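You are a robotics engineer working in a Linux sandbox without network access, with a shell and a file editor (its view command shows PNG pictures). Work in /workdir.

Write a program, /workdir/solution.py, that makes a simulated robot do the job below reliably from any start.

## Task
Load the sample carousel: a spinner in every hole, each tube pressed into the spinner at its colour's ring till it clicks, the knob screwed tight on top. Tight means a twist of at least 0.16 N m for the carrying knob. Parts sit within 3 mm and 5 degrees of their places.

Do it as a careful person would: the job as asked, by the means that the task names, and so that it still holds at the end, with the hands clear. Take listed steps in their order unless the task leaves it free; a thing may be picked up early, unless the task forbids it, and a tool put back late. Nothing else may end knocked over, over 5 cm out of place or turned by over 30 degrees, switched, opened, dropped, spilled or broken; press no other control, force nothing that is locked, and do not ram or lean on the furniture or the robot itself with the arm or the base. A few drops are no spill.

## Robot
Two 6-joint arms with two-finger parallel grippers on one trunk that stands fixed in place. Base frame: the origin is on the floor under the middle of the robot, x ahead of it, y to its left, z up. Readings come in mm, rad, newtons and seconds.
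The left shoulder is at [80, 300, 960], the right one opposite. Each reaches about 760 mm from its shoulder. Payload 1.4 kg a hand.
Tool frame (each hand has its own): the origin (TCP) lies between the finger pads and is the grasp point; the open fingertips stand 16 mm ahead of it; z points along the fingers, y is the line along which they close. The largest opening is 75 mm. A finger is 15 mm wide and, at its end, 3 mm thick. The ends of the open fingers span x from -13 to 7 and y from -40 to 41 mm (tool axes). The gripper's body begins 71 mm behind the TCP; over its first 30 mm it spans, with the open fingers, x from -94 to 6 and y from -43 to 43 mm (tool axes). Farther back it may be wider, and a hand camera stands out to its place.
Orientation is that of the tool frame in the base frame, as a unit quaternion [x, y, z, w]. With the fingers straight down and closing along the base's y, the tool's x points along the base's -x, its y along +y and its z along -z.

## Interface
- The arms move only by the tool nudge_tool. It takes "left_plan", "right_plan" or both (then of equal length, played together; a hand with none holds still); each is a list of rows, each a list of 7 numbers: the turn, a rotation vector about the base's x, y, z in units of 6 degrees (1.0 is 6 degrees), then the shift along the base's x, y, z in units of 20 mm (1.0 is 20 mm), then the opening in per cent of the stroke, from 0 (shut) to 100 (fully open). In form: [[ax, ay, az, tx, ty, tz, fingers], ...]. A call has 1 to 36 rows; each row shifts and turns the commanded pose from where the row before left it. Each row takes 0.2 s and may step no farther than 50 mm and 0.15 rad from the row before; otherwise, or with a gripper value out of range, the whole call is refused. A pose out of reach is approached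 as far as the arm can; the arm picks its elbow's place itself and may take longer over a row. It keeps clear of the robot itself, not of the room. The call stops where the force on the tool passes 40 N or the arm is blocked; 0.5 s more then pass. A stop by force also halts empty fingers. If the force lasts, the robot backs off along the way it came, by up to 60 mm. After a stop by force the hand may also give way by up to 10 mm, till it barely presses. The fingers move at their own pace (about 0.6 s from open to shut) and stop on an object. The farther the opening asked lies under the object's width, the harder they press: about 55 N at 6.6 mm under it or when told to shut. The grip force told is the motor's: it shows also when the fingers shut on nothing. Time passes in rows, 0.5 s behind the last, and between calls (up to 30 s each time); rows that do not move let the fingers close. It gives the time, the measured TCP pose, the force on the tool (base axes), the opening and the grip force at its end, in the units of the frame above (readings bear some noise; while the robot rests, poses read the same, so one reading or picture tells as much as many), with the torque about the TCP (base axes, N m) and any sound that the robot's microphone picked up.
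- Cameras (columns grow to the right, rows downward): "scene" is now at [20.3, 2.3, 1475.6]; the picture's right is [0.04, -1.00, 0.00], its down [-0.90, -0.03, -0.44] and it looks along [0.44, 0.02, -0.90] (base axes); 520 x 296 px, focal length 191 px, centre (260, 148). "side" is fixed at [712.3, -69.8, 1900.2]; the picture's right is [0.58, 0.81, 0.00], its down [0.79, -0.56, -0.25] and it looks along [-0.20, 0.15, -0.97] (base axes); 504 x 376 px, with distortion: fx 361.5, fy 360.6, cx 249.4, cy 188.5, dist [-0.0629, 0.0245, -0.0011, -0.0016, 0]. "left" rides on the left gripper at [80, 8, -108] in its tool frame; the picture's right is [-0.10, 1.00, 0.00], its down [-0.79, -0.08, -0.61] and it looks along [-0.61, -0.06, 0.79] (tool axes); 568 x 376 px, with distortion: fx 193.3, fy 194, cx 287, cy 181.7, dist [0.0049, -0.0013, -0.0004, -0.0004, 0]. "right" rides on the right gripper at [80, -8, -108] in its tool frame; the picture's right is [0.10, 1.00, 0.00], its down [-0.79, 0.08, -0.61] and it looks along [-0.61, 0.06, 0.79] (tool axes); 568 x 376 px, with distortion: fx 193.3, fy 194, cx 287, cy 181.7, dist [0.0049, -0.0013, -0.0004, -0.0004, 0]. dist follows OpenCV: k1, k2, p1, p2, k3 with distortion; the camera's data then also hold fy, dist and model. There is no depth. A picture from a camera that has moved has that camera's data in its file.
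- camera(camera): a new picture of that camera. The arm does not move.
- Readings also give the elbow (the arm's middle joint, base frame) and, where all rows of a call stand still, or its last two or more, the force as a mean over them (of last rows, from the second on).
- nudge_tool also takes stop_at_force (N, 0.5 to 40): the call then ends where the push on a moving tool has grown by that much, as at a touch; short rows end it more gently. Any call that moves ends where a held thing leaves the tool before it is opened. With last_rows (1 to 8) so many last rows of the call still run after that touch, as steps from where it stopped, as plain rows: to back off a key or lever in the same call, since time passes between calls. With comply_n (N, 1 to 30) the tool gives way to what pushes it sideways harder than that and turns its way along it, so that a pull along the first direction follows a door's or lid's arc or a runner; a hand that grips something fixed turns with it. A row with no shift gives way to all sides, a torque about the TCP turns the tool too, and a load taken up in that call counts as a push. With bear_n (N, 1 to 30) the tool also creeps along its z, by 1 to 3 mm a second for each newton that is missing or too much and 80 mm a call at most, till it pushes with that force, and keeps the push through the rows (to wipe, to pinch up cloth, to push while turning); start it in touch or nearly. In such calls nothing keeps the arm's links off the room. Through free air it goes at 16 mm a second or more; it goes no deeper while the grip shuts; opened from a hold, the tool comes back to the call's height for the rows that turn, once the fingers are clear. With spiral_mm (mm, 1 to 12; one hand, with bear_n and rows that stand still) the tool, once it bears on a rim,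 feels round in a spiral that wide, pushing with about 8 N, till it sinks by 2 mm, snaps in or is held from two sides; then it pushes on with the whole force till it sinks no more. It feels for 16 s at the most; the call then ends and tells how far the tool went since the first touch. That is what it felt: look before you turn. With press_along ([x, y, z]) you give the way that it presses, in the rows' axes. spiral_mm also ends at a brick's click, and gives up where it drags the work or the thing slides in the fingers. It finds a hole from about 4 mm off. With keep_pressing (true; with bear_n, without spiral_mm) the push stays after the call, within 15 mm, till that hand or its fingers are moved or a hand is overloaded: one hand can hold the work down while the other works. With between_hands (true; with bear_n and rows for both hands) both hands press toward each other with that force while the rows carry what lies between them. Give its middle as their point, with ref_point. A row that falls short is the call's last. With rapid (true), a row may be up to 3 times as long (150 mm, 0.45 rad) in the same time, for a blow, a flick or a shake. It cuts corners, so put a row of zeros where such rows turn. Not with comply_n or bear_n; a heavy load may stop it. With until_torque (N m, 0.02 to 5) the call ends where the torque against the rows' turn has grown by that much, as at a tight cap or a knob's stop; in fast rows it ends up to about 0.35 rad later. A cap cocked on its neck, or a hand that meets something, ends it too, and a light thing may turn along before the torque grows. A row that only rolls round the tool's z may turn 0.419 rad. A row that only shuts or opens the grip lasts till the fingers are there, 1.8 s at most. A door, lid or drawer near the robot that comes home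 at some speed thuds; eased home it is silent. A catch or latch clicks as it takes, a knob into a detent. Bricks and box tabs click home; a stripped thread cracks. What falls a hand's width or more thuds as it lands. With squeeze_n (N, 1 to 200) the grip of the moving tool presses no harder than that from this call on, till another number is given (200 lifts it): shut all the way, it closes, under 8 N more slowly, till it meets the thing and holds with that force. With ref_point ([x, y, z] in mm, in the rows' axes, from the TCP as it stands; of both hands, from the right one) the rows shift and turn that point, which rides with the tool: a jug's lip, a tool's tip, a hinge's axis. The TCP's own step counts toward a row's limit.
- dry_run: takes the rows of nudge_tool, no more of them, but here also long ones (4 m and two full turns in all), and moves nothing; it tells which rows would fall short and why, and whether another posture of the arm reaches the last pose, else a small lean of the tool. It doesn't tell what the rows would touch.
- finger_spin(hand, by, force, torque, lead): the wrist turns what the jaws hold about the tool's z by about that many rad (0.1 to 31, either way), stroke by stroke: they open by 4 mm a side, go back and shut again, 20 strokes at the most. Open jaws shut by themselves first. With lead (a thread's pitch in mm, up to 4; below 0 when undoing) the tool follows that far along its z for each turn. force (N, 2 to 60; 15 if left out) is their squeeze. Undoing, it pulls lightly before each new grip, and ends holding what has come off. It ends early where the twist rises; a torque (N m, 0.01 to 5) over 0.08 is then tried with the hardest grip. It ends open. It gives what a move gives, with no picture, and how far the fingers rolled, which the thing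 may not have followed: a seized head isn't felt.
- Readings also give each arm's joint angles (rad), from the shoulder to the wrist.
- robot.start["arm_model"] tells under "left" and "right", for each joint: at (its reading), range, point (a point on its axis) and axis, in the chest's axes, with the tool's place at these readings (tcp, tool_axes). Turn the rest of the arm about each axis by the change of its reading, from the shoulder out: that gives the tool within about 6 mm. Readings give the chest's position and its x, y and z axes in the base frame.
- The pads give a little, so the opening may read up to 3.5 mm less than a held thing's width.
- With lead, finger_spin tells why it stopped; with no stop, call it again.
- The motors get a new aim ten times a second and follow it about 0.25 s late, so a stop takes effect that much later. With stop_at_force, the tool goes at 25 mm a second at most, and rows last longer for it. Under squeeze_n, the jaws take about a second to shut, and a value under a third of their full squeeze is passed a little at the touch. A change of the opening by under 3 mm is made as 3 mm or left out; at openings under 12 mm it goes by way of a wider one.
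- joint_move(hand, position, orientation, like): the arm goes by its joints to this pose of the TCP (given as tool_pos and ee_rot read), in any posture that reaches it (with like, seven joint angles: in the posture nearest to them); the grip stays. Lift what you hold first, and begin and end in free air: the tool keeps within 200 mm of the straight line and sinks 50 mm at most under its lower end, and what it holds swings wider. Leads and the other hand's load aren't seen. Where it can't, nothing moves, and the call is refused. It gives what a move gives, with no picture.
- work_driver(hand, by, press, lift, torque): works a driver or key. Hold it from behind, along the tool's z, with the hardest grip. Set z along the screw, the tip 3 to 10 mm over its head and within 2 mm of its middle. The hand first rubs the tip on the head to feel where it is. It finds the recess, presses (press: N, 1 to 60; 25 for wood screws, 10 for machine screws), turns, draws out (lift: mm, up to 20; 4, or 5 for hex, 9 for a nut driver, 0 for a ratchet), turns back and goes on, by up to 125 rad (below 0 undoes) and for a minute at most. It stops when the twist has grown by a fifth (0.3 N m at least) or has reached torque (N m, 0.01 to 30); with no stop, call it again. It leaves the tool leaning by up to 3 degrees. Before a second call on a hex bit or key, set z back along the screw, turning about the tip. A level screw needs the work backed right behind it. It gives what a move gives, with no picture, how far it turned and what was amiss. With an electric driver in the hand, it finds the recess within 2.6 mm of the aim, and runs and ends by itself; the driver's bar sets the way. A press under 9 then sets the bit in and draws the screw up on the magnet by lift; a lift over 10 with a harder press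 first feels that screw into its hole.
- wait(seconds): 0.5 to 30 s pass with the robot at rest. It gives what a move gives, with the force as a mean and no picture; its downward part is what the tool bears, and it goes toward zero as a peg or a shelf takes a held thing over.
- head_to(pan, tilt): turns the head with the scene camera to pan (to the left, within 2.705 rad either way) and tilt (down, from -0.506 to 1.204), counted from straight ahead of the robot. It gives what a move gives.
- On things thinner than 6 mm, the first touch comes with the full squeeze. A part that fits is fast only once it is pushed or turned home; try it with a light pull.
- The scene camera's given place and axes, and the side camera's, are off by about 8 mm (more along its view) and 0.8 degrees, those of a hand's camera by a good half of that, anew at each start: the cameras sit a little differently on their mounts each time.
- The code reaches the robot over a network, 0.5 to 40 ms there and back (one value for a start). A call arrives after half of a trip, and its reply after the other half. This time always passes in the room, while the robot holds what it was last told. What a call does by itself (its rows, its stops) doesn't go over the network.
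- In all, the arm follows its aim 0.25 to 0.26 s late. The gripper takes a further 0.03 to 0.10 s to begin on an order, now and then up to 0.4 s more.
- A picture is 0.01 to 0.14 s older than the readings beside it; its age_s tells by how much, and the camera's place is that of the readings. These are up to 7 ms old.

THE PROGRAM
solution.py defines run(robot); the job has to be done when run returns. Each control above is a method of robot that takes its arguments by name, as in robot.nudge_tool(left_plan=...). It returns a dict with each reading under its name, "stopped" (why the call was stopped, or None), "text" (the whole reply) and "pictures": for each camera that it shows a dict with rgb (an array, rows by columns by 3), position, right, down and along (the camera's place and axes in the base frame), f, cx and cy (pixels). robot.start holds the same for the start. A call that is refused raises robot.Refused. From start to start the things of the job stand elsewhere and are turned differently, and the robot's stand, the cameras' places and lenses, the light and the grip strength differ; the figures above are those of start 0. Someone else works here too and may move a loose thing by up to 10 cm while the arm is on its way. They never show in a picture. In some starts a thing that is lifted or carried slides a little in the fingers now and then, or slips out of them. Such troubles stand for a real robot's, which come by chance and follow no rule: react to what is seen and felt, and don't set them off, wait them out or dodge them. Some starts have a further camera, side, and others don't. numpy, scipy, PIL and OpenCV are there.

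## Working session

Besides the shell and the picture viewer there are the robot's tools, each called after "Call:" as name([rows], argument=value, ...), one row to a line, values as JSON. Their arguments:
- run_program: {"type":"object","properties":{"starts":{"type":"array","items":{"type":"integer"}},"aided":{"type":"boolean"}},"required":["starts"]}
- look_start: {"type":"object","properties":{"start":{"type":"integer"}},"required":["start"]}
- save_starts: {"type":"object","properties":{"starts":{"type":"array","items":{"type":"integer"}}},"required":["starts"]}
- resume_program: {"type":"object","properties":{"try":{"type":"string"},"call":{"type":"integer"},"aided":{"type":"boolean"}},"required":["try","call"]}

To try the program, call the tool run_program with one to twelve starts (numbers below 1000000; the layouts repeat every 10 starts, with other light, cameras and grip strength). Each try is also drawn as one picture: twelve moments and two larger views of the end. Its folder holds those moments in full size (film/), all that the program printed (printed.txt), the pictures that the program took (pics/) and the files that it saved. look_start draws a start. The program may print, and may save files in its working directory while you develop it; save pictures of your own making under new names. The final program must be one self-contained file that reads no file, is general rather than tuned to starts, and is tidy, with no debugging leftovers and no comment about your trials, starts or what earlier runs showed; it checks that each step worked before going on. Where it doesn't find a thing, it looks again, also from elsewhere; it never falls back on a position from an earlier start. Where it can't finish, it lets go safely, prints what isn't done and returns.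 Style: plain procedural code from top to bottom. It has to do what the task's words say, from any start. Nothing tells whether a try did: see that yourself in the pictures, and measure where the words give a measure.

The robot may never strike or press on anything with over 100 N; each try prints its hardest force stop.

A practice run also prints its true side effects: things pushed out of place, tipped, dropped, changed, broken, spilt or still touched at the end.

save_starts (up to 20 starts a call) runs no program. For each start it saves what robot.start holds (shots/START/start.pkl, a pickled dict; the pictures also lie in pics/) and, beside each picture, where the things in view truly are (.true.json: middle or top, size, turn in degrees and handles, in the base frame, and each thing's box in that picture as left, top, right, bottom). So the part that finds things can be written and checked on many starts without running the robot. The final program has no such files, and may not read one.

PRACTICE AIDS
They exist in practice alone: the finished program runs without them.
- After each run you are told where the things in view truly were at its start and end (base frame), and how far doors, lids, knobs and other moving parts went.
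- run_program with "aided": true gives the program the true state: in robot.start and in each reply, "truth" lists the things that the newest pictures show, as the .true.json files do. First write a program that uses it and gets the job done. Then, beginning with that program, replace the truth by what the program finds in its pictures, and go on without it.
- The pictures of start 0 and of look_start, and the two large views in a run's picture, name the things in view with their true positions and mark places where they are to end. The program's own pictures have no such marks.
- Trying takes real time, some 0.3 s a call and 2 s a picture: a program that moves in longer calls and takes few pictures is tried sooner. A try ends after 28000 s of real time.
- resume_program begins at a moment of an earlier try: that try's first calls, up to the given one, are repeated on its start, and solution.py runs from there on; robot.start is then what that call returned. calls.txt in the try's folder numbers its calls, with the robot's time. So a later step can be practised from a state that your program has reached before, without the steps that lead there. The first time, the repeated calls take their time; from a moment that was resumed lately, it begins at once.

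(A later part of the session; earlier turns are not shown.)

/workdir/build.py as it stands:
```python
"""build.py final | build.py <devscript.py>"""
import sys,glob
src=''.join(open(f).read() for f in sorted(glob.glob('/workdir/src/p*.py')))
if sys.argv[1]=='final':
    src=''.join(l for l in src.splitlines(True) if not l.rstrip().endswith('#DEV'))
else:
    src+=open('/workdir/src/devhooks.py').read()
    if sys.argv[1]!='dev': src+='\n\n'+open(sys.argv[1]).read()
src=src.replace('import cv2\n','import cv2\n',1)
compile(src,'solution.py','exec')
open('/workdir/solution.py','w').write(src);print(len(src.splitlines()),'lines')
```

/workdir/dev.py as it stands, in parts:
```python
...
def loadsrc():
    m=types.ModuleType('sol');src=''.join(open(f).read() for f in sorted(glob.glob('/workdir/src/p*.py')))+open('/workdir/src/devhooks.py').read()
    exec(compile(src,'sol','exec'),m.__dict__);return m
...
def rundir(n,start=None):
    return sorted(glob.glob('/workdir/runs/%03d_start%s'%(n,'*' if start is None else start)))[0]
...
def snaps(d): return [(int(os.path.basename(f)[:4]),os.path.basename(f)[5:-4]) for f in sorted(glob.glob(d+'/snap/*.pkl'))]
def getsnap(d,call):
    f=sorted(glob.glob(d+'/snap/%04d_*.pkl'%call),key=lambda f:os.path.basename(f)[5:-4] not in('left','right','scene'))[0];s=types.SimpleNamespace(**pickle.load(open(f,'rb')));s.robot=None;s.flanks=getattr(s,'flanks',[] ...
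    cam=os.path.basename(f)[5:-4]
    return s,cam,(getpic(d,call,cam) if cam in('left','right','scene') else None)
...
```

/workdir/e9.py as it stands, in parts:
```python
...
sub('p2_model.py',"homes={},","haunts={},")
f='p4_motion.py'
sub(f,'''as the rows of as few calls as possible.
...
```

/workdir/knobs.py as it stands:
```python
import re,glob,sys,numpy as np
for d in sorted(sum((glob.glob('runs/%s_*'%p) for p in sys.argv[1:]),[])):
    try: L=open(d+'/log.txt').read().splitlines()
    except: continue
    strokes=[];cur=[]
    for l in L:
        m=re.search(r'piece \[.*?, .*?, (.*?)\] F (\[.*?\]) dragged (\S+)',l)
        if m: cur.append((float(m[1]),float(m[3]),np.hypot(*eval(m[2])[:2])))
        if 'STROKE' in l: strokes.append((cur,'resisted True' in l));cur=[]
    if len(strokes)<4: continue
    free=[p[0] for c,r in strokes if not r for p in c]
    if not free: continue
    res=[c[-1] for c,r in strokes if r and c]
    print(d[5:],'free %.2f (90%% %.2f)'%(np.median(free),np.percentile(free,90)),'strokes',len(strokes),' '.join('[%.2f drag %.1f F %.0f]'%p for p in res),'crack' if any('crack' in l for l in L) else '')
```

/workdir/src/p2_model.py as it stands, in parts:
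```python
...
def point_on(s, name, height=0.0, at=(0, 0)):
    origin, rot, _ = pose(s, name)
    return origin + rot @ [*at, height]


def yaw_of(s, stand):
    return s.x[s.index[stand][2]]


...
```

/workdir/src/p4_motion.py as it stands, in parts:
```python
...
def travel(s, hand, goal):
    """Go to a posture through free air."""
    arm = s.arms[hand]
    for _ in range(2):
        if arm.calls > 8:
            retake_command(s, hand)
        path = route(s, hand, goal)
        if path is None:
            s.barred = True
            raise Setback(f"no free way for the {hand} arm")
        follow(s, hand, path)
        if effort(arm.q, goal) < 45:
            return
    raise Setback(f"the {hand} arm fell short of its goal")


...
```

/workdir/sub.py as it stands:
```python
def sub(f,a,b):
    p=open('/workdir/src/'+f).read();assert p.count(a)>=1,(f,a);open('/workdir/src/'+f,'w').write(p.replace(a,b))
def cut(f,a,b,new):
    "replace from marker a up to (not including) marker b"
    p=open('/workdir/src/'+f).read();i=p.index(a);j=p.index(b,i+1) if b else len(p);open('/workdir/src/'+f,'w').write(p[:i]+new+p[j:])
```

```bash
cd /workdir && awk -F'[][ ]' '$2>=62 && $2<=100' runs/031_start101/log.txt | grep -v " look \|hidden" | cut -c1-165 | head -32; python - <<'EOF'
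from dev import *
d=rundir(31,101)
for c in (73,76,77,79):
    try:
        s,_,_=getsnap(d,c);print(c,s.arms['left'].q*57.3,s.arms['left'].aim*57.3)
    except Exception as e: print(c,'-')
EOF
sed -n 95,162p src/p7_handle.py
```

```text
[64 172s] follow left n 26 move [-11.8  -33.65  96.16 -61.06  33.55  17.22] miss [0.4  0.07 0.32 0.27 0.26 0.08] mm [-3.06 -1.99 -3.05]
[66 176s] follow left n 6 move [-1.64  9.86 -9.87 -0.7  -1.62 -0.95] miss [ 0.15  0.23 -0.21 -0.11  0.13  0.15] mm [ 1.04 -1.   -0.25]
[67 177s] reach miss [ 0.24  1.57 -1.02]
[68 179s] gripped 24.00 20.80
[69 183s] follow left n 8 move [  0.02 -13.63  -1.79  15.43   0.03   0.01] miss [-0.13 -0.29  0.19 -0.25 -0.03 -0.01] mm [-0.02  0.96  1.87]
[70 185s] in hand [ 0.58  0.08  0.43  1.03 -1.48]
[72 195s] follow right n 28 move [-19.48 -94.42  71.51  49.96   5.6    4.18] miss [-0.4  -0.4   0.11 -0.06  0.01  0.4 ] mm [-0.55 -1.08  0.64]
[74 207s] follow left n 32 move [  22.02   54.54 -122.54   69.69   -9.29   -3.7 ] miss [ 0.15 -0.51  1.76 -0.82  0.06 -0.08] mm [-0.85 -1.34 -4.44]
[74 207s] view right az 60.00 dist 270.00 q [ 12.3   50.86  49.56  37.31  54.63 -32.03]
[75 215s] follow right n 27 move [ 12.82  91.25 -73.74 -22.79 -35.38 -32.43] miss [ 0.02  0.02  0.92 -0.81  0.48  0.4 ] mm [ 0.22 -0.84 -4.96]
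[77 219s] line up: miss [-7.77  1.83] gap 29.54 lean 4.23 in hand [-1.14  0.06 -0.26  0.95  0.48]
[78 222s] follow left n 2 move [ -0.45  -9.34  24.32 -17.95  -0.19   0.36] miss [  0.05  14.84 -38.07  20.18   0.02  -0.19] mm [ 3.9  -2.29 45.01]
[79 223s] SETBACK load_spinner (4,) the left hand met something 
[80 226s] follow left n 1 move [-0.16 -2.94  4.48 -1.6  -0.   -0.  ] miss [-0.07  1.56 -3.05  1.14 -0.06  0.  ] mm [1.16 0.22 0.42]
[81 228s] follow left n 1 move [-0.04 -2.23  3.05 -0.81  0.01 -0.  ] miss [ 0.15  2.52 -9.35  2.99 -0.01  0.  ] mm [ 1.54 -2.79 29.71]
[81 229s] PLAN spinner 7 to 4 left cost 5.74 tilt 63.00 depth 12.28
[84 237s] follow left n 4 move [ -0.21  -7.75  15.81 -11.97   0.03   0.18] miss [-0.07 -0.96  0.69 -0.34  0.14 -0.01] mm [0.02 1.45 7.19]
[84 237s] view right az 60.00 dist 270.00 q [ 12.04  50.67  49.71  37.09  54.48 -32.08]
[85 240s] follow right n 1 move [-0.33 -0.33 -0.37  0.48 -0.64 -0.4 ] miss [ 0.16  0.15 -0.2  -0.31  0.24 -0.23] mm [1.49 1.31 0.2 ]
[87 243s] line up: miss [-11.95   6.2 ] gap 37.16 lean 10.90 in hand [-0.9  -0.02  2.11  0.53  8.77]
[88 246s] follow left n 3 move [  0.33  -8.4   28.43 -28.97   0.29  -0.14] miss [ 0.07 -0.37 -0.13  0.78  0.12 -0.04] mm [-1.28  0.06  2.41]
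[88 246s] steer miss [-1.62  0.92] gap 16.91
[89 251s] steer miss [-1.43  1.12] gap 16.12
[90 256s] steer miss [-0.37  0.26] gap 18.88
[92 260s] line up: miss [0.47 1.5 ] gap 18.70 lean 0.73 in hand [-0.27 -0.02  2.1   0.55  9.35]
[92 260s] steer miss [0.47 1.5 ] gap 18.70
[93 265s] steer miss [-2.4   2.22] gap 9.48
[94 271s] steer miss [ 2.04 -0.99] gap 22.66
[95 276s] steer miss [-1.45  0.73] gap 14.50
[98 287s] line up: miss [-0.95 -0.43] gap 15.59 lean 0.60 in hand [-0.15 -0.03  2.07  0.58  9.48]
[99 292s] follow left n 6 move [0.   1.73 0.   0.   0.   0.  ] miss [-0.11 -0.01  0.   -0.11  0.    0.  ] mm [0.81 1.17 0.56]
[99 292s] lowered to -4.13 [-0.63 -0.37] lean 0.53 58.21
73 -
76 [24.98 71.11 13.92 32.78 89.79  3.21] [24.95 71.16 13.34 33.46 89.48  3.06]
77 [24.98 71.11 13.92 32.78 89.79  3.21] [24.95 71.16 13.34 33.46 89.48  3.06]
79 [24.93 75.81  9.28 35.18 89.79  3.38] [24.98 71.11 13.92 32.78 89.79  3.21]
    elbow = joints_for(s, hand, np.broadcast_to(tcp, (len(rot), 3)), rot)[:, 2]
    return np.maximum((52 * DEG - elbow) / (10 * DEG), 0) ** 2


def lies(s, name):
    return s.parts[name].fallen and pose(s, name)[1][2, 2] < 0.9


def grip_point(s, name, height):
    """The point at a height on a part; over one that lies, it leaves room for the fingertips."""
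    return point_on(s, name, height) + lies(s, name) * (22 - grip_of(name).width / 2) * UP


def tilt_in_hand(s, name):
    """How far the fingers would be tilted if the part that they hold stood upright; below 0 with the camera on top."""
    x, _, z = pose(s, name)[1][:, 2] @ true_tool(s, s.parts[name].on)[1]
    return np.arctan2(-x, -z)


def take_costs(s, hand, name, takes):
    """A cost for each of the tool's axes with which a hand may take a part."""
    grip = grip_of(name)
    things, balls = obstacles(s, hand, [name]), hand_balls(s, hand, grip.opening, False)
    source = grip_point(s, name, grip.height)
    costs = strain(s, hand, source, takes, balls, things) + repeats(s, hand, name, takes)
    for tcp in (source - APPROACH * takes[:, :, 2], source + grip.lift * UP):
        costs += 0.5 * strain(s, hand, tcp, takes, balls, things, np.isfinite(costs))
    return costs


def plan_transfer(s, hand, name, place):
    """The best way for a hand to take a part to its place, tilted alike against the part at both ends.

    A tilt that would no longer do if the part swung a little in the fingers is shunned.
    """
    grip = grip_of(name)
    things = obstacles(s, hand, [name])
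    balls = hand_balls(s, hand, grip.opening, False)
    mouth = mouth_of(s, place)
    takes, puts = stances(s, hand, point_on(s, name, grip.height)), stances(s, hand, mouth)
    if lies(s, name):
        takes = pose(s, name)[1] @ tool_axes(*combinations(TILTS, ASIDES)[::-1])
    if s.parts[name].on == hand:
        off = np.abs(tilt_in_hand(s, name) - TILTS)
        take = np.repeat(np.where(off <= min(off.min(), 12 * DEG), 0, np.inf), len(ASIDES))
    else:
        take = take_costs(s, hand, name, takes)
    hover = strain(s, hand, mouth + (grip.height + HOVER) * UP, puts, balls, things) + repeats(s, hand, "put", puts)
    hover += unsteadiness(s, hand, mouth + (grip.height + 5) * UP, puts)
    balls = hand_balls(s, hand, grip.width + 14, False)
    depths = np.linspace(min(place.depth - 2, 0.14 * place.depth + 5), place.depth - 2, 8)
    lowered = [hover]
    for depth in depths:
        lowered.append(strain(s, hand, mouth + (grip.height - depth) * UP, puts, balls, things,
                              np.isfinite(lowered[-1])))
    lowered = hover + np.array(lowered[1:]) + 0.025 * (place.depth - depths)[:, None]
    take, put_cost = (c.reshape(len(TILTS), -1) for c in (take, lowered.min(0)))
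    swung = np.where(np.abs(TILTS[:, None] - TILTS) < 6.5 * DEG, put_cost.min(1), 0).max(1)
    total = take.min(1) + 0.7 * put_cost.min(1) + 0.3 * np.minimum(swung, 6) + 0.5 * (TILTS - 50 * DEG) ** 2
    t = np.argmin(total)
    a, b = t * len(ASIDES) + take[t].argmin(), t * len(ASIDES) + put_cost[t].argmin()
    return SimpleNamespace(hand=hand, name=name, place=place, cost=total[t], take=takes[a], put=puts[b],
                           tilt=TILTS[t], depth=depths[lowered[:, b].argmin()], later=[])


def best_transfer(s, names, hole):
    """The plan for the easiest transfer of one of these parts: one in a hand, else a fallen one, else a near one."""
    names = [name for name in names if s.parts[name].fallen] or names
```

```bash
cd /workdir && grep "PLAN" runs/031_start101/log.txt | head -5; awk -F'[][ ]' '$2>=60 && $2<=77' runs/031_start101/log.txt | grep " look " | sed 's/.*ROOTS//' | cut -c1-150; python - <<'EOF'
from dev import *
M=loadsrc()
d=rundir(31,101)
for c,t in snaps(d):
    if 55<c<80:
        s,_,_=getsnap(d,c);print(c,t,M.point_on(s,'carousel'),M.yaw_of(s,'carousel')*57.3)
EOF
sed -n 70,95p src/p7_handle.py; sed -n 262,285p src/p7_handle.py; sed -n 385,420p src/p7_handle.py
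```

```text
[33 89s] PLAN spinner 8 to 3 left cost 1.15 tilt 66.00 depth 12.28
[61 163s] PLAN spinner 7 to 4 left cost 4.58 tilt 63.00 depth 12.28
[81 229s] PLAN spinner 7 to 4 left cost 5.74 tilt 63.00 depth 12.28
[244 749s] PLAN spinner 6 to 2 left cost 0.39 tilt 57.00 depth 39.22
[273 853s] PLAN spinner 5 to 5 right cost 0.46 tilt 66.00 depth 39.22
 carousel:0.66/304 tube rack:0.37/27 
 carousel:0.64/259 
 carousel:0.96/144 Srack:0.81/619 
 carousel:0.83/112 Srack:0.74/637 
 carousel:0.83/113 Srack:0.77/563 
 carousel:0.66/256 
 carousel:0.57/148 
 carousel:0.80/447 knob:0.44/18 
56 left [633.07  41.7  741.32] 159.5759971545155
57 right [633.02  41.89 741.62] 159.51252129483868
60 left [633.02  41.76 741.66] 159.51686163598757
61 done [632.96  41.8  741.65] 159.52709236049782
61 right [632.96  41.8  741.65] 159.52709236049782
65 left [633.04  41.81 741.7 ] 159.5290238606999
67 left [633.07  42.27 741.42] 159.57642284120388
70 left [633.26  42.44 741.34] 159.5730501853495
71 right [633.2   42.66 741.45] 159.5920136041811
76 left [633.24  42.84 741.48] 159.60656155680053
77 right [633.31  42.67 741.53] 159.62182904660776
79 setback [633.61  43.03 741.24] 159.67097567694688
    """The tool's axes for each tilt and each direction from which a hand may come at a point."""
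    tilt, aside = combinations(TILTS, ASIDES)
    return tool_axes(bearing(point - s.arms[hand].points[0]) + aside, tilt)


def repeats(s, hand, what, rot):
    """A cost for each of the tool's axes that is like one with which a hand has just failed at the same thing."""
    return sum(1.5 * np.exp(-(length_of(turn_between(tried, rot)) / (10 * DEG)) ** 2)
               for key, tried in s.tried if key == (hand, what))


def strain(s, hand, tcp, rot, balls, things, wanted=None):
    """A cost for each pose that grows near the joints' limits and near obstacles."""
    q = joints_for(s, hand, np.broadcast_to(tcp, (len(rot), 3)), rot)
    room, cost = room_of(s.arms[hand], q), np.full(len(rot), np.inf)
    ok = (room > 0.02) & (True if wanted is None else wanted)
    if ok.any():
        gap = clearance(s, hand, q[ok], balls, things)
        cost[ok] = (np.maximum(1 - room[ok] / 0.35, 0) ** 2 + 4 * np.maximum(1 - gap / 12, 0) ** 2
                    + np.where(gap < 2, np.inf, 0) + 0.25 * (q[ok, 4] - np.pi / 2) ** 2)
    return cost


def unsteadiness(s, hand, tcp, rot):
    """A cost for each pose that grows as the elbow straightens, which makes the arm's small moves erratic."""
    elbow = joints_for(s, hand, np.broadcast_to(tcp, (len(rot), 3)), rot)[:, 2]
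    return foot + rot @ ((tcp - origin) @ axes), rot


def pose_over(s, plan, height):
    """The tool's pose that holds a plan's part upright at a height over its mouth."""
    return upright_at(s, plan.hand, plan.name, mouth_of(s, plan.place) + height * UP, plan.put)


def landing(s, plan):
    """How a held part would come down on its mouth if the shoulder alone lowered it.

    Tells the gap that is left, the joints' turn per mm down, the part's lean at the mouth, by how
    much its foot would miss, and how each joint moves that landing point.
    """
    axes, points = true_tool(s, plan.hand)[2:4]
    (foot, rot, _), mouth = pose(s, plan.name), mouth_of(s, plan.place)
    moves = np.cross(axes, foot - points)
    gap, slant = (foot - mouth)[2], moves[1] / moves[1, 2]
    swing = turn(-axes[1] * gap / moves[1, 2])
    miss = points[1] + swing @ (foot - points[1]) - mouth
    return SimpleNamespace(gap=gap, per_mm=-np.eye(6)[1] / moves[1, 2], lean=length_of(swing[:2] @ rot[:, 2]),
                           miss=(miss - slant * miss[2])[:2], moves=(moves - np.outer(moves[:, 2], slant))[:, :2])


    return False


def set_in(s, plan):
    """Carry a held part to its place and start it into the mouth there, aiming round about it if it misses."""
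    hand, name, place = plan.hand, plan.name, plan.place
    s.tried.append(((hand, "put"), plan.put))
    if place.on != "bench":
        expect(s, other(hand), place.on)
    go_first(s, hand, joints_for(s, hand, *pose_over(s, plan, HOVER)))
    if place.on == "bench":
        return
    ahead = bearing(plan.put[:, 2])
    plan.shunned = [ahead]
    watch(s, plan)
    for attempt, aim in enumerate(AIMS):
        place.aside = turn(ahead * UP) @ [*aim, 0] * grip_of(name).tolerance
        loosen(s, name, SLIDE)
        line_up(s, plan)
        if attempt in ((0, 1, 4, 7) if name in TUBES else (1, 2, 6)):
            cross_check(s, plan)
        if enter(s, plan):
            return
        rise(s, hand, max(GAP - landing(s, plan).gap, 8))
    raise Setback(f"the {name} did not go in")


def let_sink(s, plan):
    """Lower a part that has entered as far as the hand can go, and let go of it."""
    hand, name, place = plan.hand, plan.name, plan.place
    with suppress(Setback):
        for _ in range(3):
            if landing(s, plan).gap > np.clip(0.2 * plan.depth, 0, 4) - plan.depth:
                glide(s, hand, *pose_over(s, plan, -plan.depth), step=5, free=False)
    note("LOWERED", point_on(s, name) - mouth_of(s, place), "of", plan.depth, s.now[hand + "_ft_force"])  #DEV
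    set_fingers(s, hand, grip_of(name).width + 14)
```

```bash
cd /workdir && cat > /tmp/e2.py <<'EOF'
from sub import *
sub('p4_motion.py','''    """Go to a posture through free air."""
    arm = s.arms[hand]
''','''    """Go to a posture through free air, with the elbow kept bent so that it cannot snap through."""
    arm = s.arms[hand]
    goal = goal + max(arm.low[2] - goal[2], 0) * np.array([0, -0.5, 1, -0.5, 0, 0])
''')
EOF
PYTHONPATH=. python /tmp/e2.py && python build.py final && python unused.py; awk 'length>120' solution.py; wc -l solution.py; python build.py dev; (timeout 500 python mock.py 4 2>&1 | tail -3 | cut -c1-200) & (timeout 500 python mock.py 9 2>&1 | tail -3 | cut -c1-200); wait; df -h /workdir | tail -1
```

```text
2475 lines
unused attrs []
2475 solution.py
2571 lines
The carousel is loaded and its knob is tight.
9 calls 760 rows 5111 43s
The carousel is loaded and its knob is tight.
4 calls 790 rows 5494 73s
/dev/vda        252G   16G   66G  20% /
```

Call:
run_program(starts=[100,104,108,109,110,112,113,114,117,118,119,120])

```text
start 100: the program ran to its end; ended at 2350 s after 1147 calls; force stops 0; side effects: none; picture: runs/037_start100/film.png
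truly, at the start (base frame, mm): sample carousel middle [583.0, 21.0, 839.0], turned -91.0 degrees; carousel spinner middle [498.0, 190.0, 783.0], turned 16.0 degrees; carousel spinner middle [484.0, 238.0, 783.0], turned 41.0 degrees; carousel spinner middle [470.0, 286.0, 783.0], turned 66.0 degrees; carousel spinner middle [457.0, 334.0, 783.0], turned 91.0 degrees; carousel spinner middle [549.0, 204.0, 783.0], turned 116.0 degrees; carousel spinner middle [536.0, 252.0, 783.0], turned 141.0 degrees; carousel spinner middle [522.0, 300.0, 783.0], turned 166.0 degrees; carousel spinner middle [509.0, 349.0, 783.0], turned -169.0 degrees; red-capped tube middle [479.0, -233.0, 836.0], turned 17.0 degrees; blue-capped tube middle [414.0, -200.0, 836.0], turned 17.0 degrees; yellow-capped tube middle [451.0, -137.0, 836.0], turned 17.0 degrees; green-capped tube middle [441.0, -296.0, 836.0], turned 17.0 degrees; white-capped tube middle [400.0, -153.0, 836.0], turned 17.0 degrees; purple-capped tube middle [464.0, -185.0, 836.0], turned 17.0 degrees; orange-capped tube middle [427.0, -248.0, 836.0], turned 17.0 degrees
truly, at the end (base frame, mm): sample carousel middle [578.0, 20.0, 839.0], turned -95.0 degrees; carousel spinner middle [642.0, -13.0, 861.0], turned 44.0 degrees; carousel spinner middle [600.0, -48.0, 861.0], turned 65.0 degrees; carousel spinner middle [612.0, 84.0, 861.0], turned 29.0 degrees; carousel spinner middle [647.0, 42.0, 861.0], turned 18.0 degrees; carousel spinner middle [509.0, -1.0, 861.0], turned 85.0 degrees; carousel spinner middle [514.0, 53.0, 861.0], turned 132.0 degrees; carousel spinner middle [545.0, -44.0, 861.0], turned 121.0 degrees; carousel spinner middle [556.0, 88.0, 861.0], turned 151.0 degrees; red-capped tube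 middle [514.0, 53.0, 847.0], turned 44.0 degrees; blue-capped tube middle [556.0, 88.0, 847.0], turned 23.0 degrees; yellow-capped tube middle [612.0, 84.0, 847.0], turned 40.0 degrees; green-capped tube middle [647.0, 42.0, 847.0], turned -34.0 degrees; white-capped tube middle [642.0, -13.0, 847.0], turned 59.0 degrees; purple-capped tube middle [600.0, -48.0, 847.0], turned 94.0 degrees; orange-capped tube middle [545.0, -44.0, 847.0], turned 30.0 degrees
The carousel is loaded and its knob is tight.

start 104: the program ran to its end; ended at 2225 s after 1083 calls; force stops 0; side effects: none; picture: runs/037_start104/film.png
truly, at the start (base frame, mm): sample carousel middle [616.0, 48.0, 839.0], turned -93.0 degrees; carousel spinner middle [511.0, 241.0, 783.0], turned 21.0 degrees; carousel spinner middle [493.0, 288.0, 783.0], turned 46.0 degrees; carousel spinner middle [475.0, 334.0, 783.0], turned 71.0 degrees; carousel spinner middle [457.0, 381.0, 783.0], turned 96.0 degrees; carousel spinner middle [561.0, 260.0, 783.0], turned 121.0 degrees; carousel spinner middle [543.0, 307.0, 783.0], turned 146.0 degrees; carousel spinner middle [526.0, 354.0, 783.0], turned 171.0 degrees; carousel spinner middle [508.0, 400.0, 783.0], turned -164.0 degrees; red-capped tube middle [521.0, -285.0, 836.0], turned 3.0 degrees; blue-capped tube middle [466.0, -238.0, 836.0], turned 3.0 degrees; yellow-capped tube middle [517.0, -185.0, 836.0], turned 3.0 degrees; green-capped tube middle [469.0, -338.0, 836.0], turned 3.0 degrees; white-capped tube middle [463.0, -188.0, 836.0], turned 3.0 degrees; purple-capped tube middle [517.0, -235.0, 836.0], turned 3.0 degrees; orange-capped tube middle [466.0, -288.0, 836.0], turned 3.0 degrees
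truly, at the end (base frame, mm): sample carousel middle [611.0, 51.0, 839.0], turned -101.0 degrees; carousel spinner middle [671.0, 11.0, 861.0], turned 0.0 degrees; carousel spinner middle [625.0, -19.0, 861.0], turned 38.0 degrees; carousel spinner middle [651.0, 111.0, 861.0], turned 30.0 degrees; carousel spinner middle [682.0, 65.0, 861.0], turned 36.0 degrees; carousel spinner middle [540.0, 38.0, 861.0], turned 83.0 degrees; carousel spinner middle [551.0, 91.0, 861.0], turned 106.0 degrees; carousel spinner middle [571.0, -8.0, 861.0], turned 113.0 degrees; carousel spinner middle [597.0, 121.0, 861.0], turned 148.0 degrees; red-capped tube middle [551.0, 91.0, 847.0], turned 33.0 degrees; blue-capped tube middle [597.0, 121.0, 847.0], turned 30.0 degrees; yellow-capped tube middle [651.0, 111.0, 847.0], turned 21.0 degrees; green-capped tube middle [682.0, 65.0, 847.0], turned 1.0 degrees; white-capped tube middle [671.0, 11.0, 847.0], turned 55.0 degrees; purple-capped tube middle [625.0, -19.0, 847.0], turned 66.0 degrees; orange-capped tube middle [571.0, -8.0, 847.0], turned 20.0 degrees
The carousel is loaded and its knob is tight.

start 108: the program ran to its end; ended at 2070 s after 1019 calls; force stops 0; side effects: none; picture: runs/037_start108/film.png
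truly, at the start (base frame, mm): sample carousel middle [584.0, 59.0, 839.0], turned -90.0 degrees; carousel spinner middle [472.0, 210.0, 783.0], turned 11.0 degrees; carousel spinner middle [463.0, 259.0, 783.0], turned 36.0 degrees; carousel spinner middle [454.0, 308.0, 783.0], turned 61.0 degrees; carousel spinner middle [444.0, 357.0, 783.0], turned 86.0 degrees; carousel spinner middle [525.0, 220.0, 783.0], turned 111.0 degrees; carousel spinner middle [516.0, 269.0, 783.0], turned 136.0 degrees; carousel spinner middle [507.0, 318.0, 783.0], turned 161.0 degrees; carousel spinner middle [498.0, 367.0, 783.0], turned -174.0 degrees; red-capped tube middle [477.0, -226.0, 836.0], turned 32.0 degrees; blue-capped tube middle [407.0, -212.0, 836.0], turned 32.0 degrees; yellow-capped tube middle [427.0, -141.0, 836.0], turned 32.0 degrees; green-capped tube middle [458.0, -297.0, 836.0], turned 32.0 degrees; white-capped tube middle [381.0, -169.0, 836.0], turned 32.0 degrees; purple-capped tube middle [451.0, -184.0, 836.0], turned 32.0 degrees; orange-capped tube middle [431.0, -255.0, 836.0], turned 32.0 degrees
truly, at the end (base frame, mm): sample carousel middle [577.0, 58.0, 839.0], turned -95.0 degrees; carousel spinner middle [599.0, -11.0, 861.0], turned 28.0 degrees; carousel spinner middle [611.0, 122.0, 861.0], turned 4.0 degrees; carousel spinner middle [641.0, 24.0, 861.0], turned 21.0 degrees; carousel spinner middle [646.0, 79.0, 861.0], turned 17.0 degrees; carousel spinner middle [508.0, 36.0, 861.0], turned 90.0 degrees; carousel spinner middle [514.0, 91.0, 861.0], turned 92.0 degrees; carousel spinner middle [544.0, -6.0, 861.0], turned 119.0 degrees; carousel spinner middle [556.0, 126.0, 861.0], turned 148.0 degrees; red-capped tube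 middle [514.0, 91.0, 847.0], turned 55.0 degrees; blue-capped tube middle [556.0, 126.0, 847.0], turned 75.0 degrees; yellow-capped tube middle [611.0, 122.0, 847.0], turned 60.0 degrees; green-capped tube middle [646.0, 79.0, 847.0], turned 45.0 degrees; white-capped tube middle [641.0, 24.0, 847.0], turned 96.0 degrees; purple-capped tube middle [599.0, -11.0, 847.0], turned 88.0 degrees; orange-capped tube middle [544.0, -6.0, 847.0], turned 52.0 degrees
The carousel is loaded and its knob is tight.

start 109: the program ran to its end; ended at 1858 s after 928 calls; force stops 0; side effects: none; picture: runs/037_start109/film.png
truly, at the start (base frame, mm): sample carousel middle [364.0, 433.0, 839.0], turned -48.0 degrees; carousel spinner middle [216.0, 563.0, 783.0], turned 31.0 degrees; carousel spinner middle [190.0, 606.0, 783.0], turned 56.0 degrees; carousel spinner middle [164.0, 649.0, 783.0], turned 81.0 degrees; carousel spinner middle [138.0, 692.0, 783.0], turned 106.0 degrees; carousel spinner middle [262.0, 591.0, 783.0], turned 131.0 degrees; carousel spinner middle [236.0, 634.0, 783.0], turned 156.0 degrees; carousel spinner middle [211.0, 677.0, 783.0], turned -179.0 degrees; carousel spinner middle [185.0, 720.0, 783.0], turned -154.0 degrees; red-capped tube middle [496.0, 159.0, 836.0], turned 22.0 degrees; blue-capped tube middle [429.0, 184.0, 836.0], turned 22.0 degrees; yellow-capped tube middle [460.0, 251.0, 836.0], turned 22.0 degrees; green-capped tube middle [465.0, 92.0, 836.0], turned 22.0 degrees; white-capped tube middle [410.0, 231.0, 836.0], turned 22.0 degrees; purple-capped tube middle [477.0, 205.0, 836.0], turned 22.0 degrees; orange-capped tube middle [446.0, 138.0, 836.0], turned 22.0 degrees
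truly, at the end (base frame, mm): sample carousel middle [358.0, 431.0, 839.0], turned -55.0 degrees; carousel spinner middle [398.0, 492.0, 861.0], turned 31.0 degrees; carousel spinner middle [429.0, 446.0, 861.0], turned -10.0 degrees; carousel spinner middle [420.0, 392.0, 861.0], turned -13.0 degrees; carousel spinner middle [374.0, 360.0, 861.0], turned 32.0 degrees; carousel spinner middle [343.0, 501.0, 861.0], turned 105.0 degrees; carousel spinner middle [298.0, 469.0, 861.0], turned 102.0 degrees; carousel spinner middle [288.0, 415.0, 861.0], turned 120.0 degrees; carousel spinner middle [320.0, 370.0, 861.0], turned 135.0 degrees; red-capped tube middle [288.0, 415.0, 847.0], turned 57.0 degrees; blue-capped tube middle [298.0, 469.0, 847.0], turned 68.0 degrees; yellow-capped tube middle [343.0, 501.0, 847.0], turned 56.0 degrees; green-capped tube middle [398.0, 492.0, 847.0], turned 91.0 degrees; white-capped tube middle [429.0, 446.0, 847.0], turned 49.0 degrees; purple-capped tube middle [420.0, 392.0, 847.0], turned 29.0 degrees; orange-capped tube middle [374.0, 360.0, 847.0], turned 49.0 degrees
The carousel is loaded and its knob is tight.

start 110: the program ran to its end; ended at 2138 s after 1037 calls; force stops 0; side effects: none; picture: runs/037_start110/film.png
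truly, at the start (base frame, mm): sample carousel middle [583.0, 21.0, 839.0], turned -91.0 degrees; carousel spinner middle [498.0, 190.0, 783.0], turned 16.0 degrees; carousel spinner middle [484.0, 238.0, 783.0], turned 41.0 degrees; carousel spinner middle [470.0, 286.0, 783.0], turned 66.0 degrees; carousel spinner middle [457.0, 334.0, 783.0], turned 91.0 degrees; carousel spinner middle [549.0, 204.0, 783.0], turned 116.0 degrees; carousel spinner middle [536.0, 252.0, 783.0], turned 141.0 degrees; carousel spinner middle [522.0, 300.0, 783.0], turned 166.0 degrees; carousel spinner middle [509.0, 349.0, 783.0], turned -169.0 degrees; red-capped tube middle [479.0, -233.0, 836.0], turned 17.0 degrees; blue-capped tube middle [414.0, -200.0, 836.0], turned 17.0 degrees; yellow-capped tube middle [451.0, -137.0, 836.0], turned 17.0 degrees; green-capped tube middle [441.0, -296.0, 836.0], turned 17.0 degrees; white-capped tube middle [400.0, -153.0, 836.0], turned 17.0 degrees; purple-capped tube middle [464.0, -185.0, 836.0], turned 17.0 degrees; orange-capped tube middle [427.0, -248.0, 836.0], turned 17.0 degrees
truly, at the end (base frame, mm): sample carousel middle [577.0, 21.0, 839.0], turned -96.0 degrees; carousel spinner middle [557.0, 89.0, 861.0], turned 2.0 degrees; carousel spinner middle [641.0, -14.0, 861.0], turned 73.0 degrees; carousel spinner middle [612.0, 84.0, 861.0], turned 41.0 degrees; carousel spinner middle [647.0, 41.0, 861.0], turned 16.0 degrees; carousel spinner middle [508.0, 0.0, 861.0], turned 87.0 degrees; carousel spinner middle [514.0, 55.0, 861.0], turned 134.0 degrees; carousel spinner middle [543.0, -43.0, 861.0], turned 117.0 degrees; carousel spinner middle [598.0, -49.0, 861.0], turned -175.0 degrees; red-capped tube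 middle [514.0, 55.0, 847.0], turned 40.0 degrees; blue-capped tube middle [557.0, 89.0, 847.0], turned 26.0 degrees; yellow-capped tube middle [612.0, 84.0, 847.0], turned 39.0 degrees; green-capped tube middle [647.0, 41.0, 847.0], turned -29.0 degrees; white-capped tube middle [641.0, -14.0, 847.0], turned 60.0 degrees; purple-capped tube middle [598.0, -49.0, 847.0], turned 90.0 degrees; orange-capped tube middle [543.0, -43.0, 847.0], turned 33.0 degrees
The carousel is loaded and its knob is tight.

start 112: the program ran to its end; ended at 2104 s after 1029 calls; force stops 0; side effects: none; picture: runs/037_start112/film.png
truly, at the start (base frame, mm): sample carousel middle [611.0, 26.0, 839.0], turned -87.0 degrees; carousel spinner middle [449.0, 211.0, 783.0], turned 22.0 degrees; carousel spinner middle [431.0, 257.0, 783.0], turned 47.0 degrees; carousel spinner middle [412.0, 304.0, 783.0], turned 72.0 degrees; carousel spinner middle [393.0, 350.0, 783.0], turned 97.0 degrees; carousel spinner middle [499.0, 231.0, 783.0], turned 122.0 degrees; carousel spinner middle [481.0, 278.0, 783.0], turned 147.0 degrees; carousel spinner middle [462.0, 324.0, 783.0], turned 172.0 degrees; carousel spinner middle [443.0, 370.0, 783.0], turned -163.0 degrees; red-capped tube middle [527.0, -250.0, 836.0], turned 7.0 degrees; blue-capped tube middle [470.0, -207.0, 836.0], turned 7.0 degrees; yellow-capped tube middle [517.0, -151.0, 836.0], turned 7.0 degrees; green-capped tube middle [480.0, -306.0, 836.0], turned 7.0 degrees; white-capped tube middle [463.0, -158.0, 836.0], turned 7.0 degrees; purple-capped tube middle [521.0, -200.0, 836.0], turned 7.0 degrees; orange-capped tube middle [474.0, -257.0, 836.0], turned 7.0 degrees
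truly, at the end (base frame, mm): sample carousel middle [603.0, 22.0, 839.0], turned -96.0 degrees; carousel spinner middle [667.0, -12.0, 861.0], turned -14.0 degrees; carousel spinner middle [672.0, 42.0, 861.0], turned -41.0 degrees; carousel spinner middle [569.0, -42.0, 861.0], turned 19.0 degrees; carousel spinner middle [636.0, 85.0, 861.0], turned 44.0 degrees; carousel spinner middle [624.0, -47.0, 861.0], turned 68.0 degrees; carousel spinner middle [539.0, 55.0, 861.0], turned 116.0 degrees; carousel spinner middle [534.0, 0.0, 861.0], turned 113.0 degrees; carousel spinner middle [581.0, 90.0, 861.0], turned 151.0 degrees; red-capped tube middle [539.0, 55.0, 847.0], turned 18.0 degrees; blue-capped tube middle [581.0, 90.0, 847.0], turned 20.0 degrees; yellow-capped tube middle [636.0, 85.0, 847.0], turned 20.0 degrees; green-capped tube middle [672.0, 42.0, 847.0], turned -30.0 degrees; white-capped tube middle [667.0, -12.0, 847.0], turned 70.0 degrees; purple-capped tube middle [624.0, -47.0, 847.0], turned 18.0 degrees; orange-capped tube middle [569.0, -42.0, 847.0], turned 20.0 degrees
The carousel is loaded and its knob is tight.

start 113: the program ran to its end; ended at 2148 s after 1039 calls; force stops 0; side effects: none; picture: runs/037_start113/film.png
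truly, at the start (base frame, mm): sample carousel middle [571.0, 79.0, 839.0], turned -95.0 degrees; carousel spinner middle [393.0, 276.0, 783.0], turned -39.0 degrees; carousel spinner middle [424.0, 315.0, 783.0], turned -14.0 degrees; carousel spinner middle [456.0, 354.0, 783.0], turned 11.0 degrees; carousel spinner middle [487.0, 393.0, 783.0], turned 36.0 degrees; carousel spinner middle [435.0, 243.0, 783.0], turned 61.0 degrees; carousel spinner middle [466.0, 282.0, 783.0], turned 86.0 degrees; carousel spinner middle [498.0, 320.0, 783.0], turned 111.0 degrees; carousel spinner middle [529.0, 359.0, 783.0], turned 136.0 degrees; red-capped tube middle [517.0, -217.0, 836.0], turned -7.0 degrees; blue-capped tube middle [471.0, -162.0, 836.0], turned -7.0 degrees; yellow-capped tube middle [531.0, -118.0, 836.0], turned -7.0 degrees; green-capped tube middle [458.0, -260.0, 836.0], turned -7.0 degrees; white-capped tube middle [477.0, -112.0, 836.0], turned -7.0 degrees; purple-capped tube middle [523.0, -167.0, 836.0], turned -7.0 degrees; orange-capped tube middle [463.0, -211.0, 836.0], turned -7.0 degrees
truly, at the end (base frame, mm): sample carousel middle [570.0, 80.0, 839.0], turned -97.0 degrees; carousel spinner middle [639.0, 98.0, 861.0], turned -57.0 degrees; carousel spinner middle [632.0, 45.0, 861.0], turned -53.0 degrees; carousel spinner middle [588.0, 10.0, 861.0], turned 3.0 degrees; carousel spinner middle [534.0, 18.0, 861.0], turned -11.0 degrees; carousel spinner middle [606.0, 143.0, 861.0], turned 29.0 degrees; carousel spinner middle [551.0, 149.0, 861.0], turned 54.0 degrees; carousel spinner middle [507.0, 116.0, 861.0], turned 85.0 degrees; carousel spinner middle [500.0, 61.0, 861.0], turned 106.0 degrees; red-capped tube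 middle [507.0, 116.0, 847.0], turned 24.0 degrees; blue-capped tube middle [551.0, 149.0, 847.0], turned 10.0 degrees; yellow-capped tube middle [606.0, 143.0, 847.0], turned 17.0 degrees; green-capped tube middle [639.0, 98.0, 847.0], turned -34.0 degrees; white-capped tube middle [632.0, 45.0, 847.0], turned 20.0 degrees; purple-capped tube middle [588.0, 10.0, 847.0], turned 50.0 degrees; orange-capped tube middle [534.0, 18.0, 847.0], turned 12.0 degrees
The carousel is loaded and its knob is tight.

start 114: the program ran to its end; ended at 2109 s after 1042 calls; force stops 0; side effects: none; picture: runs/037_start114/film.png
truly, at the start (base frame, mm): sample carousel middle [616.0, 48.0, 839.0], turned -93.0 degrees; carousel spinner middle [511.0, 241.0, 783.0], turned 21.0 degrees; carousel spinner middle [493.0, 288.0, 783.0], turned 46.0 degrees; carousel spinner middle [475.0, 334.0, 783.0], turned 71.0 degrees; carousel spinner middle [457.0, 381.0, 783.0], turned 96.0 degrees; carousel spinner middle [561.0, 260.0, 783.0], turned 121.0 degrees; carousel spinner middle [543.0, 307.0, 783.0], turned 146.0 degrees; carousel spinner middle [526.0, 354.0, 783.0], turned 171.0 degrees; carousel spinner middle [508.0, 400.0, 783.0], turned -164.0 degrees; red-capped tube middle [521.0, -285.0, 836.0], turned 3.0 degrees; blue-capped tube middle [466.0, -238.0, 836.0], turned 3.0 degrees; yellow-capped tube middle [517.0, -185.0, 836.0], turned 3.0 degrees; green-capped tube middle [469.0, -338.0, 836.0], turned 3.0 degrees; white-capped tube middle [463.0, -188.0, 836.0], turned 3.0 degrees; purple-capped tube middle [517.0, -235.0, 836.0], turned 3.0 degrees; orange-capped tube middle [466.0, -288.0, 836.0], turned 3.0 degrees
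truly, at the end (base frame, mm): sample carousel middle [608.0, 45.0, 839.0], turned -101.0 degrees; carousel spinner middle [668.0, 5.0, 861.0], turned 1.0 degrees; carousel spinner middle [622.0, -26.0, 861.0], turned 36.0 degrees; carousel spinner middle [647.0, 105.0, 861.0], turned 26.0 degrees; carousel spinner middle [679.0, 59.0, 861.0], turned 34.0 degrees; carousel spinner middle [537.0, 30.0, 861.0], turned 85.0 degrees; carousel spinner middle [548.0, 84.0, 861.0], turned 107.0 degrees; carousel spinner middle [568.0, -15.0, 861.0], turned 109.0 degrees; carousel spinner middle [594.0, 115.0, 861.0], turned 151.0 degrees; red-capped tube middle [548.0, 84.0, 847.0], turned 33.0 degrees; blue-capped tube middle [594.0, 115.0, 847.0], turned 24.0 degrees; yellow-capped tube middle [647.0, 105.0, 847.0], turned 20.0 degrees; green-capped tube middle [679.0, 59.0, 847.0], turned -14.0 degrees; white-capped tube middle [668.0, 5.0, 847.0], turned 51.0 degrees; purple-capped tube middle [622.0, -26.0, 847.0], turned 72.0 degrees; orange-capped tube middle [568.0, -15.0, 847.0], turned 23.0 degrees
The carousel is loaded and its knob is tight.

start 117: the program ran to its end; ended at 2113 s after 1048 calls; force stops 0; side effects: none; picture: runs/037_start117/film.png
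truly, at the start (base frame, mm): sample carousel middle [589.0, 31.0, 839.0], turned -87.0 degrees; carousel spinner middle [425.0, 229.0, 783.0], turned -7.0 degrees; carousel spinner middle [431.0, 279.0, 783.0], turned 18.0 degrees; carousel spinner middle [437.0, 329.0, 783.0], turned 43.0 degrees; carousel spinner middle [443.0, 378.0, 783.0], turned 68.0 degrees; carousel spinner middle [479.0, 223.0, 783.0], turned 93.0 degrees; carousel spinner middle [485.0, 272.0, 783.0], turned 118.0 degrees; carousel spinner middle [491.0, 322.0, 783.0], turned 143.0 degrees; carousel spinner middle [497.0, 372.0, 783.0], turned 168.0 degrees; red-capped tube middle [518.0, -262.0, 836.0], turned 35.0 degrees; blue-capped tube middle [447.0, -251.0, 836.0], turned 35.0 degrees; yellow-capped tube middle [462.0, -179.0, 836.0], turned 35.0 degrees; green-capped tube middle [502.0, -334.0, 836.0], turned 35.0 degrees; white-capped tube middle [418.0, -210.0, 836.0], turned 35.0 degrees; purple-capped tube middle [489.0, -221.0, 836.0], turned 35.0 degrees; orange-capped tube middle [474.0, -293.0, 836.0], turned 35.0 degrees
truly, at the end (base frame, mm): sample carousel middle [585.0, 29.0, 839.0], turned -91.0 degrees; carousel spinner middle [652.0, 1.0, 861.0], turned -18.0 degrees; carousel spinner middle [614.0, 96.0, 861.0], turned 23.0 degrees; carousel spinner middle [557.0, -37.0, 861.0], turned 24.0 degrees; carousel spinner middle [612.0, -37.0, 861.0], turned 71.0 degrees; carousel spinner middle [558.0, 96.0, 861.0], turned 102.0 degrees; carousel spinner middle [519.0, 2.0, 861.0], turned 114.0 degrees; carousel spinner middle [519.0, 57.0, 861.0], turned 131.0 degrees; red-capped tube middle [519.0, 57.0, 847.0], turned 57.0 degrees; blue-capped tube middle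 [558.0, 96.0, 847.0], turned 56.0 degrees; yellow-capped tube middle [614.0, 96.0, 847.0], turned 60.0 degrees; green-capped tube middle [652.0, 56.0, 847.0], turned 56.0 degrees; white-capped tube middle [652.0, 1.0, 847.0], turned 28.0 degrees; purple-capped tube middle [612.0, -37.0, 847.0], turned 22.0 degrees; orange-capped tube middle [557.0, -37.0, 847.0], turned 47.0 degrees; black-capped tube middle [519.0, 2.0, 847.0], turned 43.0 degrees
The carousel is loaded and its knob is tight.

start 118: the program ran to its end; ended at 2110 s after 1042 calls; force stops 0; side effects: none; picture: runs/037_start118/film.png
truly, at the start (base frame, mm): sample carousel middle [584.0, 59.0, 839.0], turned -90.0 degrees; carousel spinner middle [472.0, 210.0, 783.0], turned 11.0 degrees; carousel spinner middle [463.0, 259.0, 783.0], turned 36.0 degrees; carousel spinner middle [454.0, 308.0, 783.0], turned 61.0 degrees; carousel spinner middle [444.0, 357.0, 783.0], turned 86.0 degrees; carousel spinner middle [525.0, 220.0, 783.0], turned 111.0 degrees; carousel spinner middle [516.0, 269.0, 783.0], turned 136.0 degrees; carousel spinner middle [507.0, 318.0, 783.0], turned 161.0 degrees; carousel spinner middle [498.0, 367.0, 783.0], turned -174.0 degrees; red-capped tube middle [477.0, -226.0, 836.0], turned 32.0 degrees; blue-capped tube middle [407.0, -212.0, 836.0], turned 32.0 degrees; yellow-capped tube middle [427.0, -141.0, 836.0], turned 32.0 degrees; green-capped tube middle [458.0, -297.0, 836.0], turned 32.0 degrees; white-capped tube middle [381.0, -169.0, 836.0], turned 32.0 degrees; purple-capped tube middle [451.0, -184.0, 836.0], turned 32.0 degrees; orange-capped tube middle [431.0, -255.0, 836.0], turned 32.0 degrees
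truly, at the end (base frame, mm): sample carousel middle [579.0, 58.0, 839.0], turned -94.0 degrees; carousel spinner middle [603.0, -10.0, 861.0], turned 28.0 degrees; carousel spinner middle [612.0, 122.0, 861.0], turned 7.0 degrees; carousel spinner middle [644.0, 26.0, 861.0], turned 24.0 degrees; carousel spinner middle [511.0, 34.0, 861.0], turned 88.0 degrees; carousel spinner middle [515.0, 90.0, 861.0], turned 95.0 degrees; carousel spinner middle [548.0, -7.0, 861.0], turned 124.0 degrees; carousel spinner middle [556.0, 125.0, 861.0], turned 152.0 degrees; red-capped tube middle [515.0, 90.0, 847.0], turned 62.0 degrees; blue-capped tube middle [556.0, 125.0, 847.0], turned 77.0 degrees; yellow-capped tube middle [612.0, 122.0, 847.0], turned 57.0 degrees; green-capped tube middle [648.0, 80.0, 847.0], turned 42.0 degrees; white-capped tube middle [644.0, 26.0, 847.0], turned 94.0 degrees; purple-capped tube middle [603.0, -10.0, 847.0], turned 93.0 degrees; orange-capped tube middle [548.0, -7.0, 847.0], turned 50.0 degrees; black-capped tube middle [511.0, 34.0, 847.0], turned 59.0 degrees
The carousel is loaded and its knob is tight.

start 119: the program ran to its end; ended at 1849 s after 916 calls; force stops 0; side effects: none; picture: runs/037_start119/film.png
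truly, at the start (base frame, mm): sample carousel middle [364.0, 433.0, 839.0], turned -48.0 degrees; carousel spinner middle [216.0, 563.0, 783.0], turned 31.0 degrees; carousel spinner middle [190.0, 606.0, 783.0], turned 56.0 degrees; carousel spinner middle [164.0, 649.0, 783.0], turned 81.0 degrees; carousel spinner middle [138.0, 692.0, 783.0], turned 106.0 degrees; carousel spinner middle [262.0, 591.0, 783.0], turned 131.0 degrees; carousel spinner middle [236.0, 634.0, 783.0], turned 156.0 degrees; carousel spinner middle [211.0, 677.0, 783.0], turned -179.0 degrees; carousel spinner middle [185.0, 720.0, 783.0], turned -154.0 degrees; red-capped tube middle [496.0, 159.0, 836.0], turned 22.0 degrees; blue-capped tube middle [429.0, 184.0, 836.0], turned 22.0 degrees; yellow-capped tube middle [460.0, 251.0, 836.0], turned 22.0 degrees; green-capped tube middle [465.0, 92.0, 836.0], turned 22.0 degrees; white-capped tube middle [410.0, 231.0, 836.0], turned 22.0 degrees; purple-capped tube middle [477.0, 205.0, 836.0], turned 22.0 degrees; orange-capped tube middle [446.0, 138.0, 836.0], turned 22.0 degrees
truly, at the end (base frame, mm): sample carousel middle [360.0, 431.0, 839.0], turned -55.0 degrees; carousel spinner middle [399.0, 491.0, 861.0], turned 37.0 degrees; carousel spinner middle [430.0, 446.0, 861.0], turned -3.0 degrees; carousel spinner middle [421.0, 392.0, 861.0], turned -17.0 degrees; carousel spinner middle [376.0, 360.0, 861.0], turned 25.0 degrees; carousel spinner middle [345.0, 501.0, 861.0], turned 112.0 degrees; carousel spinner middle [299.0, 469.0, 861.0], turned 106.0 degrees; carousel spinner middle [290.0, 415.0, 861.0], turned 113.0 degrees; carousel spinner middle [321.0, 370.0, 861.0], turned 136.0 degrees; red-capped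 tube middle [290.0, 415.0, 847.0], turned 57.0 degrees; blue-capped tube middle [299.0, 469.0, 847.0], turned 70.0 degrees; yellow-capped tube middle [345.0, 501.0, 847.0], turned 58.0 degrees; green-capped tube middle [399.0, 491.0, 847.0], turned 93.0 degrees; white-capped tube middle [430.0, 446.0, 847.0], turned 47.0 degrees; purple-capped tube middle [421.0, 392.0, 847.0], turned 30.0 degrees; orange-capped tube middle [376.0, 360.0, 847.0], turned 49.0 degrees
The carousel is loaded and its knob is tight.

start 120: the program ran to its end; ended at 2125 s after 1037 calls; force stops 0; side effects: none; picture: runs/037_start120/film.png
truly, at the start (base frame, mm): sample carousel middle [583.0, 21.0, 839.0], turned -91.0 degrees; carousel spinner middle [498.0, 190.0, 783.0], turned 16.0 degrees; carousel spinner middle [484.0, 238.0, 783.0], turned 41.0 degrees; carousel spinner middle [470.0, 286.0, 783.0], turned 66.0 degrees; carousel spinner middle [457.0, 334.0, 783.0], turned 91.0 degrees; carousel spinner middle [549.0, 204.0, 783.0], turned 116.0 degrees; carousel spinner middle [536.0, 252.0, 783.0], turned 141.0 degrees; carousel spinner middle [522.0, 300.0, 783.0], turned 166.0 degrees; carousel spinner middle [509.0, 349.0, 783.0], turned -169.0 degrees; red-capped tube middle [479.0, -233.0, 836.0], turned 17.0 degrees; blue-capped tube middle [414.0, -200.0, 836.0], turned 17.0 degrees; yellow-capped tube middle [451.0, -137.0, 836.0], turned 17.0 degrees; green-capped tube middle [441.0, -296.0, 836.0], turned 17.0 degrees; white-capped tube middle [400.0, -153.0, 836.0], turned 17.0 degrees; purple-capped tube middle [464.0, -185.0, 836.0], turned 17.0 degrees; orange-capped tube middle [427.0, -248.0, 836.0], turned 17.0 degrees
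truly, at the end (base frame, mm): sample carousel middle [579.0, 22.0, 839.0], turned -96.0 degrees; carousel spinner middle [643.0, -12.0, 861.0], turned 43.0 degrees; carousel spinner middle [600.0, -47.0, 861.0], turned 62.0 degrees; carousel spinner middle [613.0, 86.0, 861.0], turned 22.0 degrees; carousel spinner middle [510.0, 1.0, 861.0], turned 88.0 degrees; carousel spinner middle [516.0, 56.0, 861.0], turned 134.0 degrees; carousel spinner middle [545.0, -41.0, 861.0], turned 114.0 degrees; carousel spinner middle [558.0, 91.0, 861.0], turned 149.0 degrees; red-capped tube middle [516.0, 56.0, 847.0], turned 39.0 degrees; blue-capped tube middle [558.0, 91.0, 847.0], turned 19.0 degrees; yellow-capped tube middle [613.0, 86.0, 847.0], turned 39.0 degrees; green-capped tube middle [648.0, 42.0, 847.0], turned -30.0 degrees; white-capped tube middle [643.0, -12.0, 847.0], turned 57.0 degrees; purple-capped tube middle [600.0, -47.0, 847.0], turned 98.0 degrees; orange-capped tube middle [545.0, -41.0, 847.0], turned 30.0 degrees; black-capped tube middle [510.0, 1.0, 847.0], turned 42.0 degrees
The carousel is loaded and its knob is tight.
```

```bash
cd /workdir; python knobs.py 037 | cut -c1-160; for d in runs/037_*; do echo ${d:9} $(grep -c SETBACK $d/log.txt) $(grep SETBACK $d/log.txt | cut -c1-110 | head -4); done; grep -h "TEXT" runs/037_*/log.txt | sed 's/^\[[0-9]* [0-9]*s\] //' | cut -c1-110 | sort | uniq -c | sort -rn | head
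```

```text
037_start100 free 0.07 (90% 0.11) strokes 19 [0.53 drag 3.8 F 7] [0.59 drag 0.1 F 4] 
037_start104 free 0.07 (90% 0.10) strokes 19 [0.28 drag 3.3 F 4] [0.31 drag 5.4 F 5] 
037_start108 free 0.07 (90% 0.10) strokes 18 [0.33 drag 0.2 F 4] [0.36 drag 5.4 F 4] 
037_start109 free 0.08 (90% 0.11) strokes 17 [0.36 drag 0.1 F 3] [0.61 drag 7.3 F 4] 
037_start110 free 0.06 (90% 0.10) strokes 18 [0.31 drag 0.1 F 4] [0.44 drag 5.3 F 4] 
037_start112 free 0.06 (90% 0.10) strokes 20 [0.24 drag 6.0 F 4] [0.44 drag 2.8 F 4] 
037_start113 free 0.08 (90% 0.11) strokes 19 [0.51 drag 0.4 F 4] [0.53 drag 0.6 F 3] 
037_start114 free 0.08 (90% 0.11) strokes 20 [0.32 drag 5.5 F 5] [0.36 drag 3.2 F 6] 
037_start117 free 0.07 (90% 0.10) strokes 19 [0.56 drag 2.5 F 9] [0.40 drag 0.7 F 5] 
037_start118 free 0.07 (90% 0.10) strokes 19 [0.43 drag 0.1 F 6] [0.36 drag 3.7 F 5] 
037_start119 free 0.07 (90% 0.10) strokes 17 [0.35 drag -0.0 F 4] [0.74 drag 7.3 F 3] 
037_start120 free 0.07 (90% 0.11) strokes 18 [0.73 drag 1.8 F 6] [0.40 drag 3.2 F 5] 
start100 0
start104 0
start108 0
start109 0
start110 1 [76 332s] SETBACK load_spinner (4,) the fingers did not get round the spinner 5
start112 0
start113 2 [473 1636s] SETBACK load_tube (5,) no free way for the left arm [750 2566s] SETBACK start_knob () the knob is not where it was
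start114 0
start117 0
start118 0
start119 0
start120 0
     96 TEXT nudge_tool None ['heard: snap']
```

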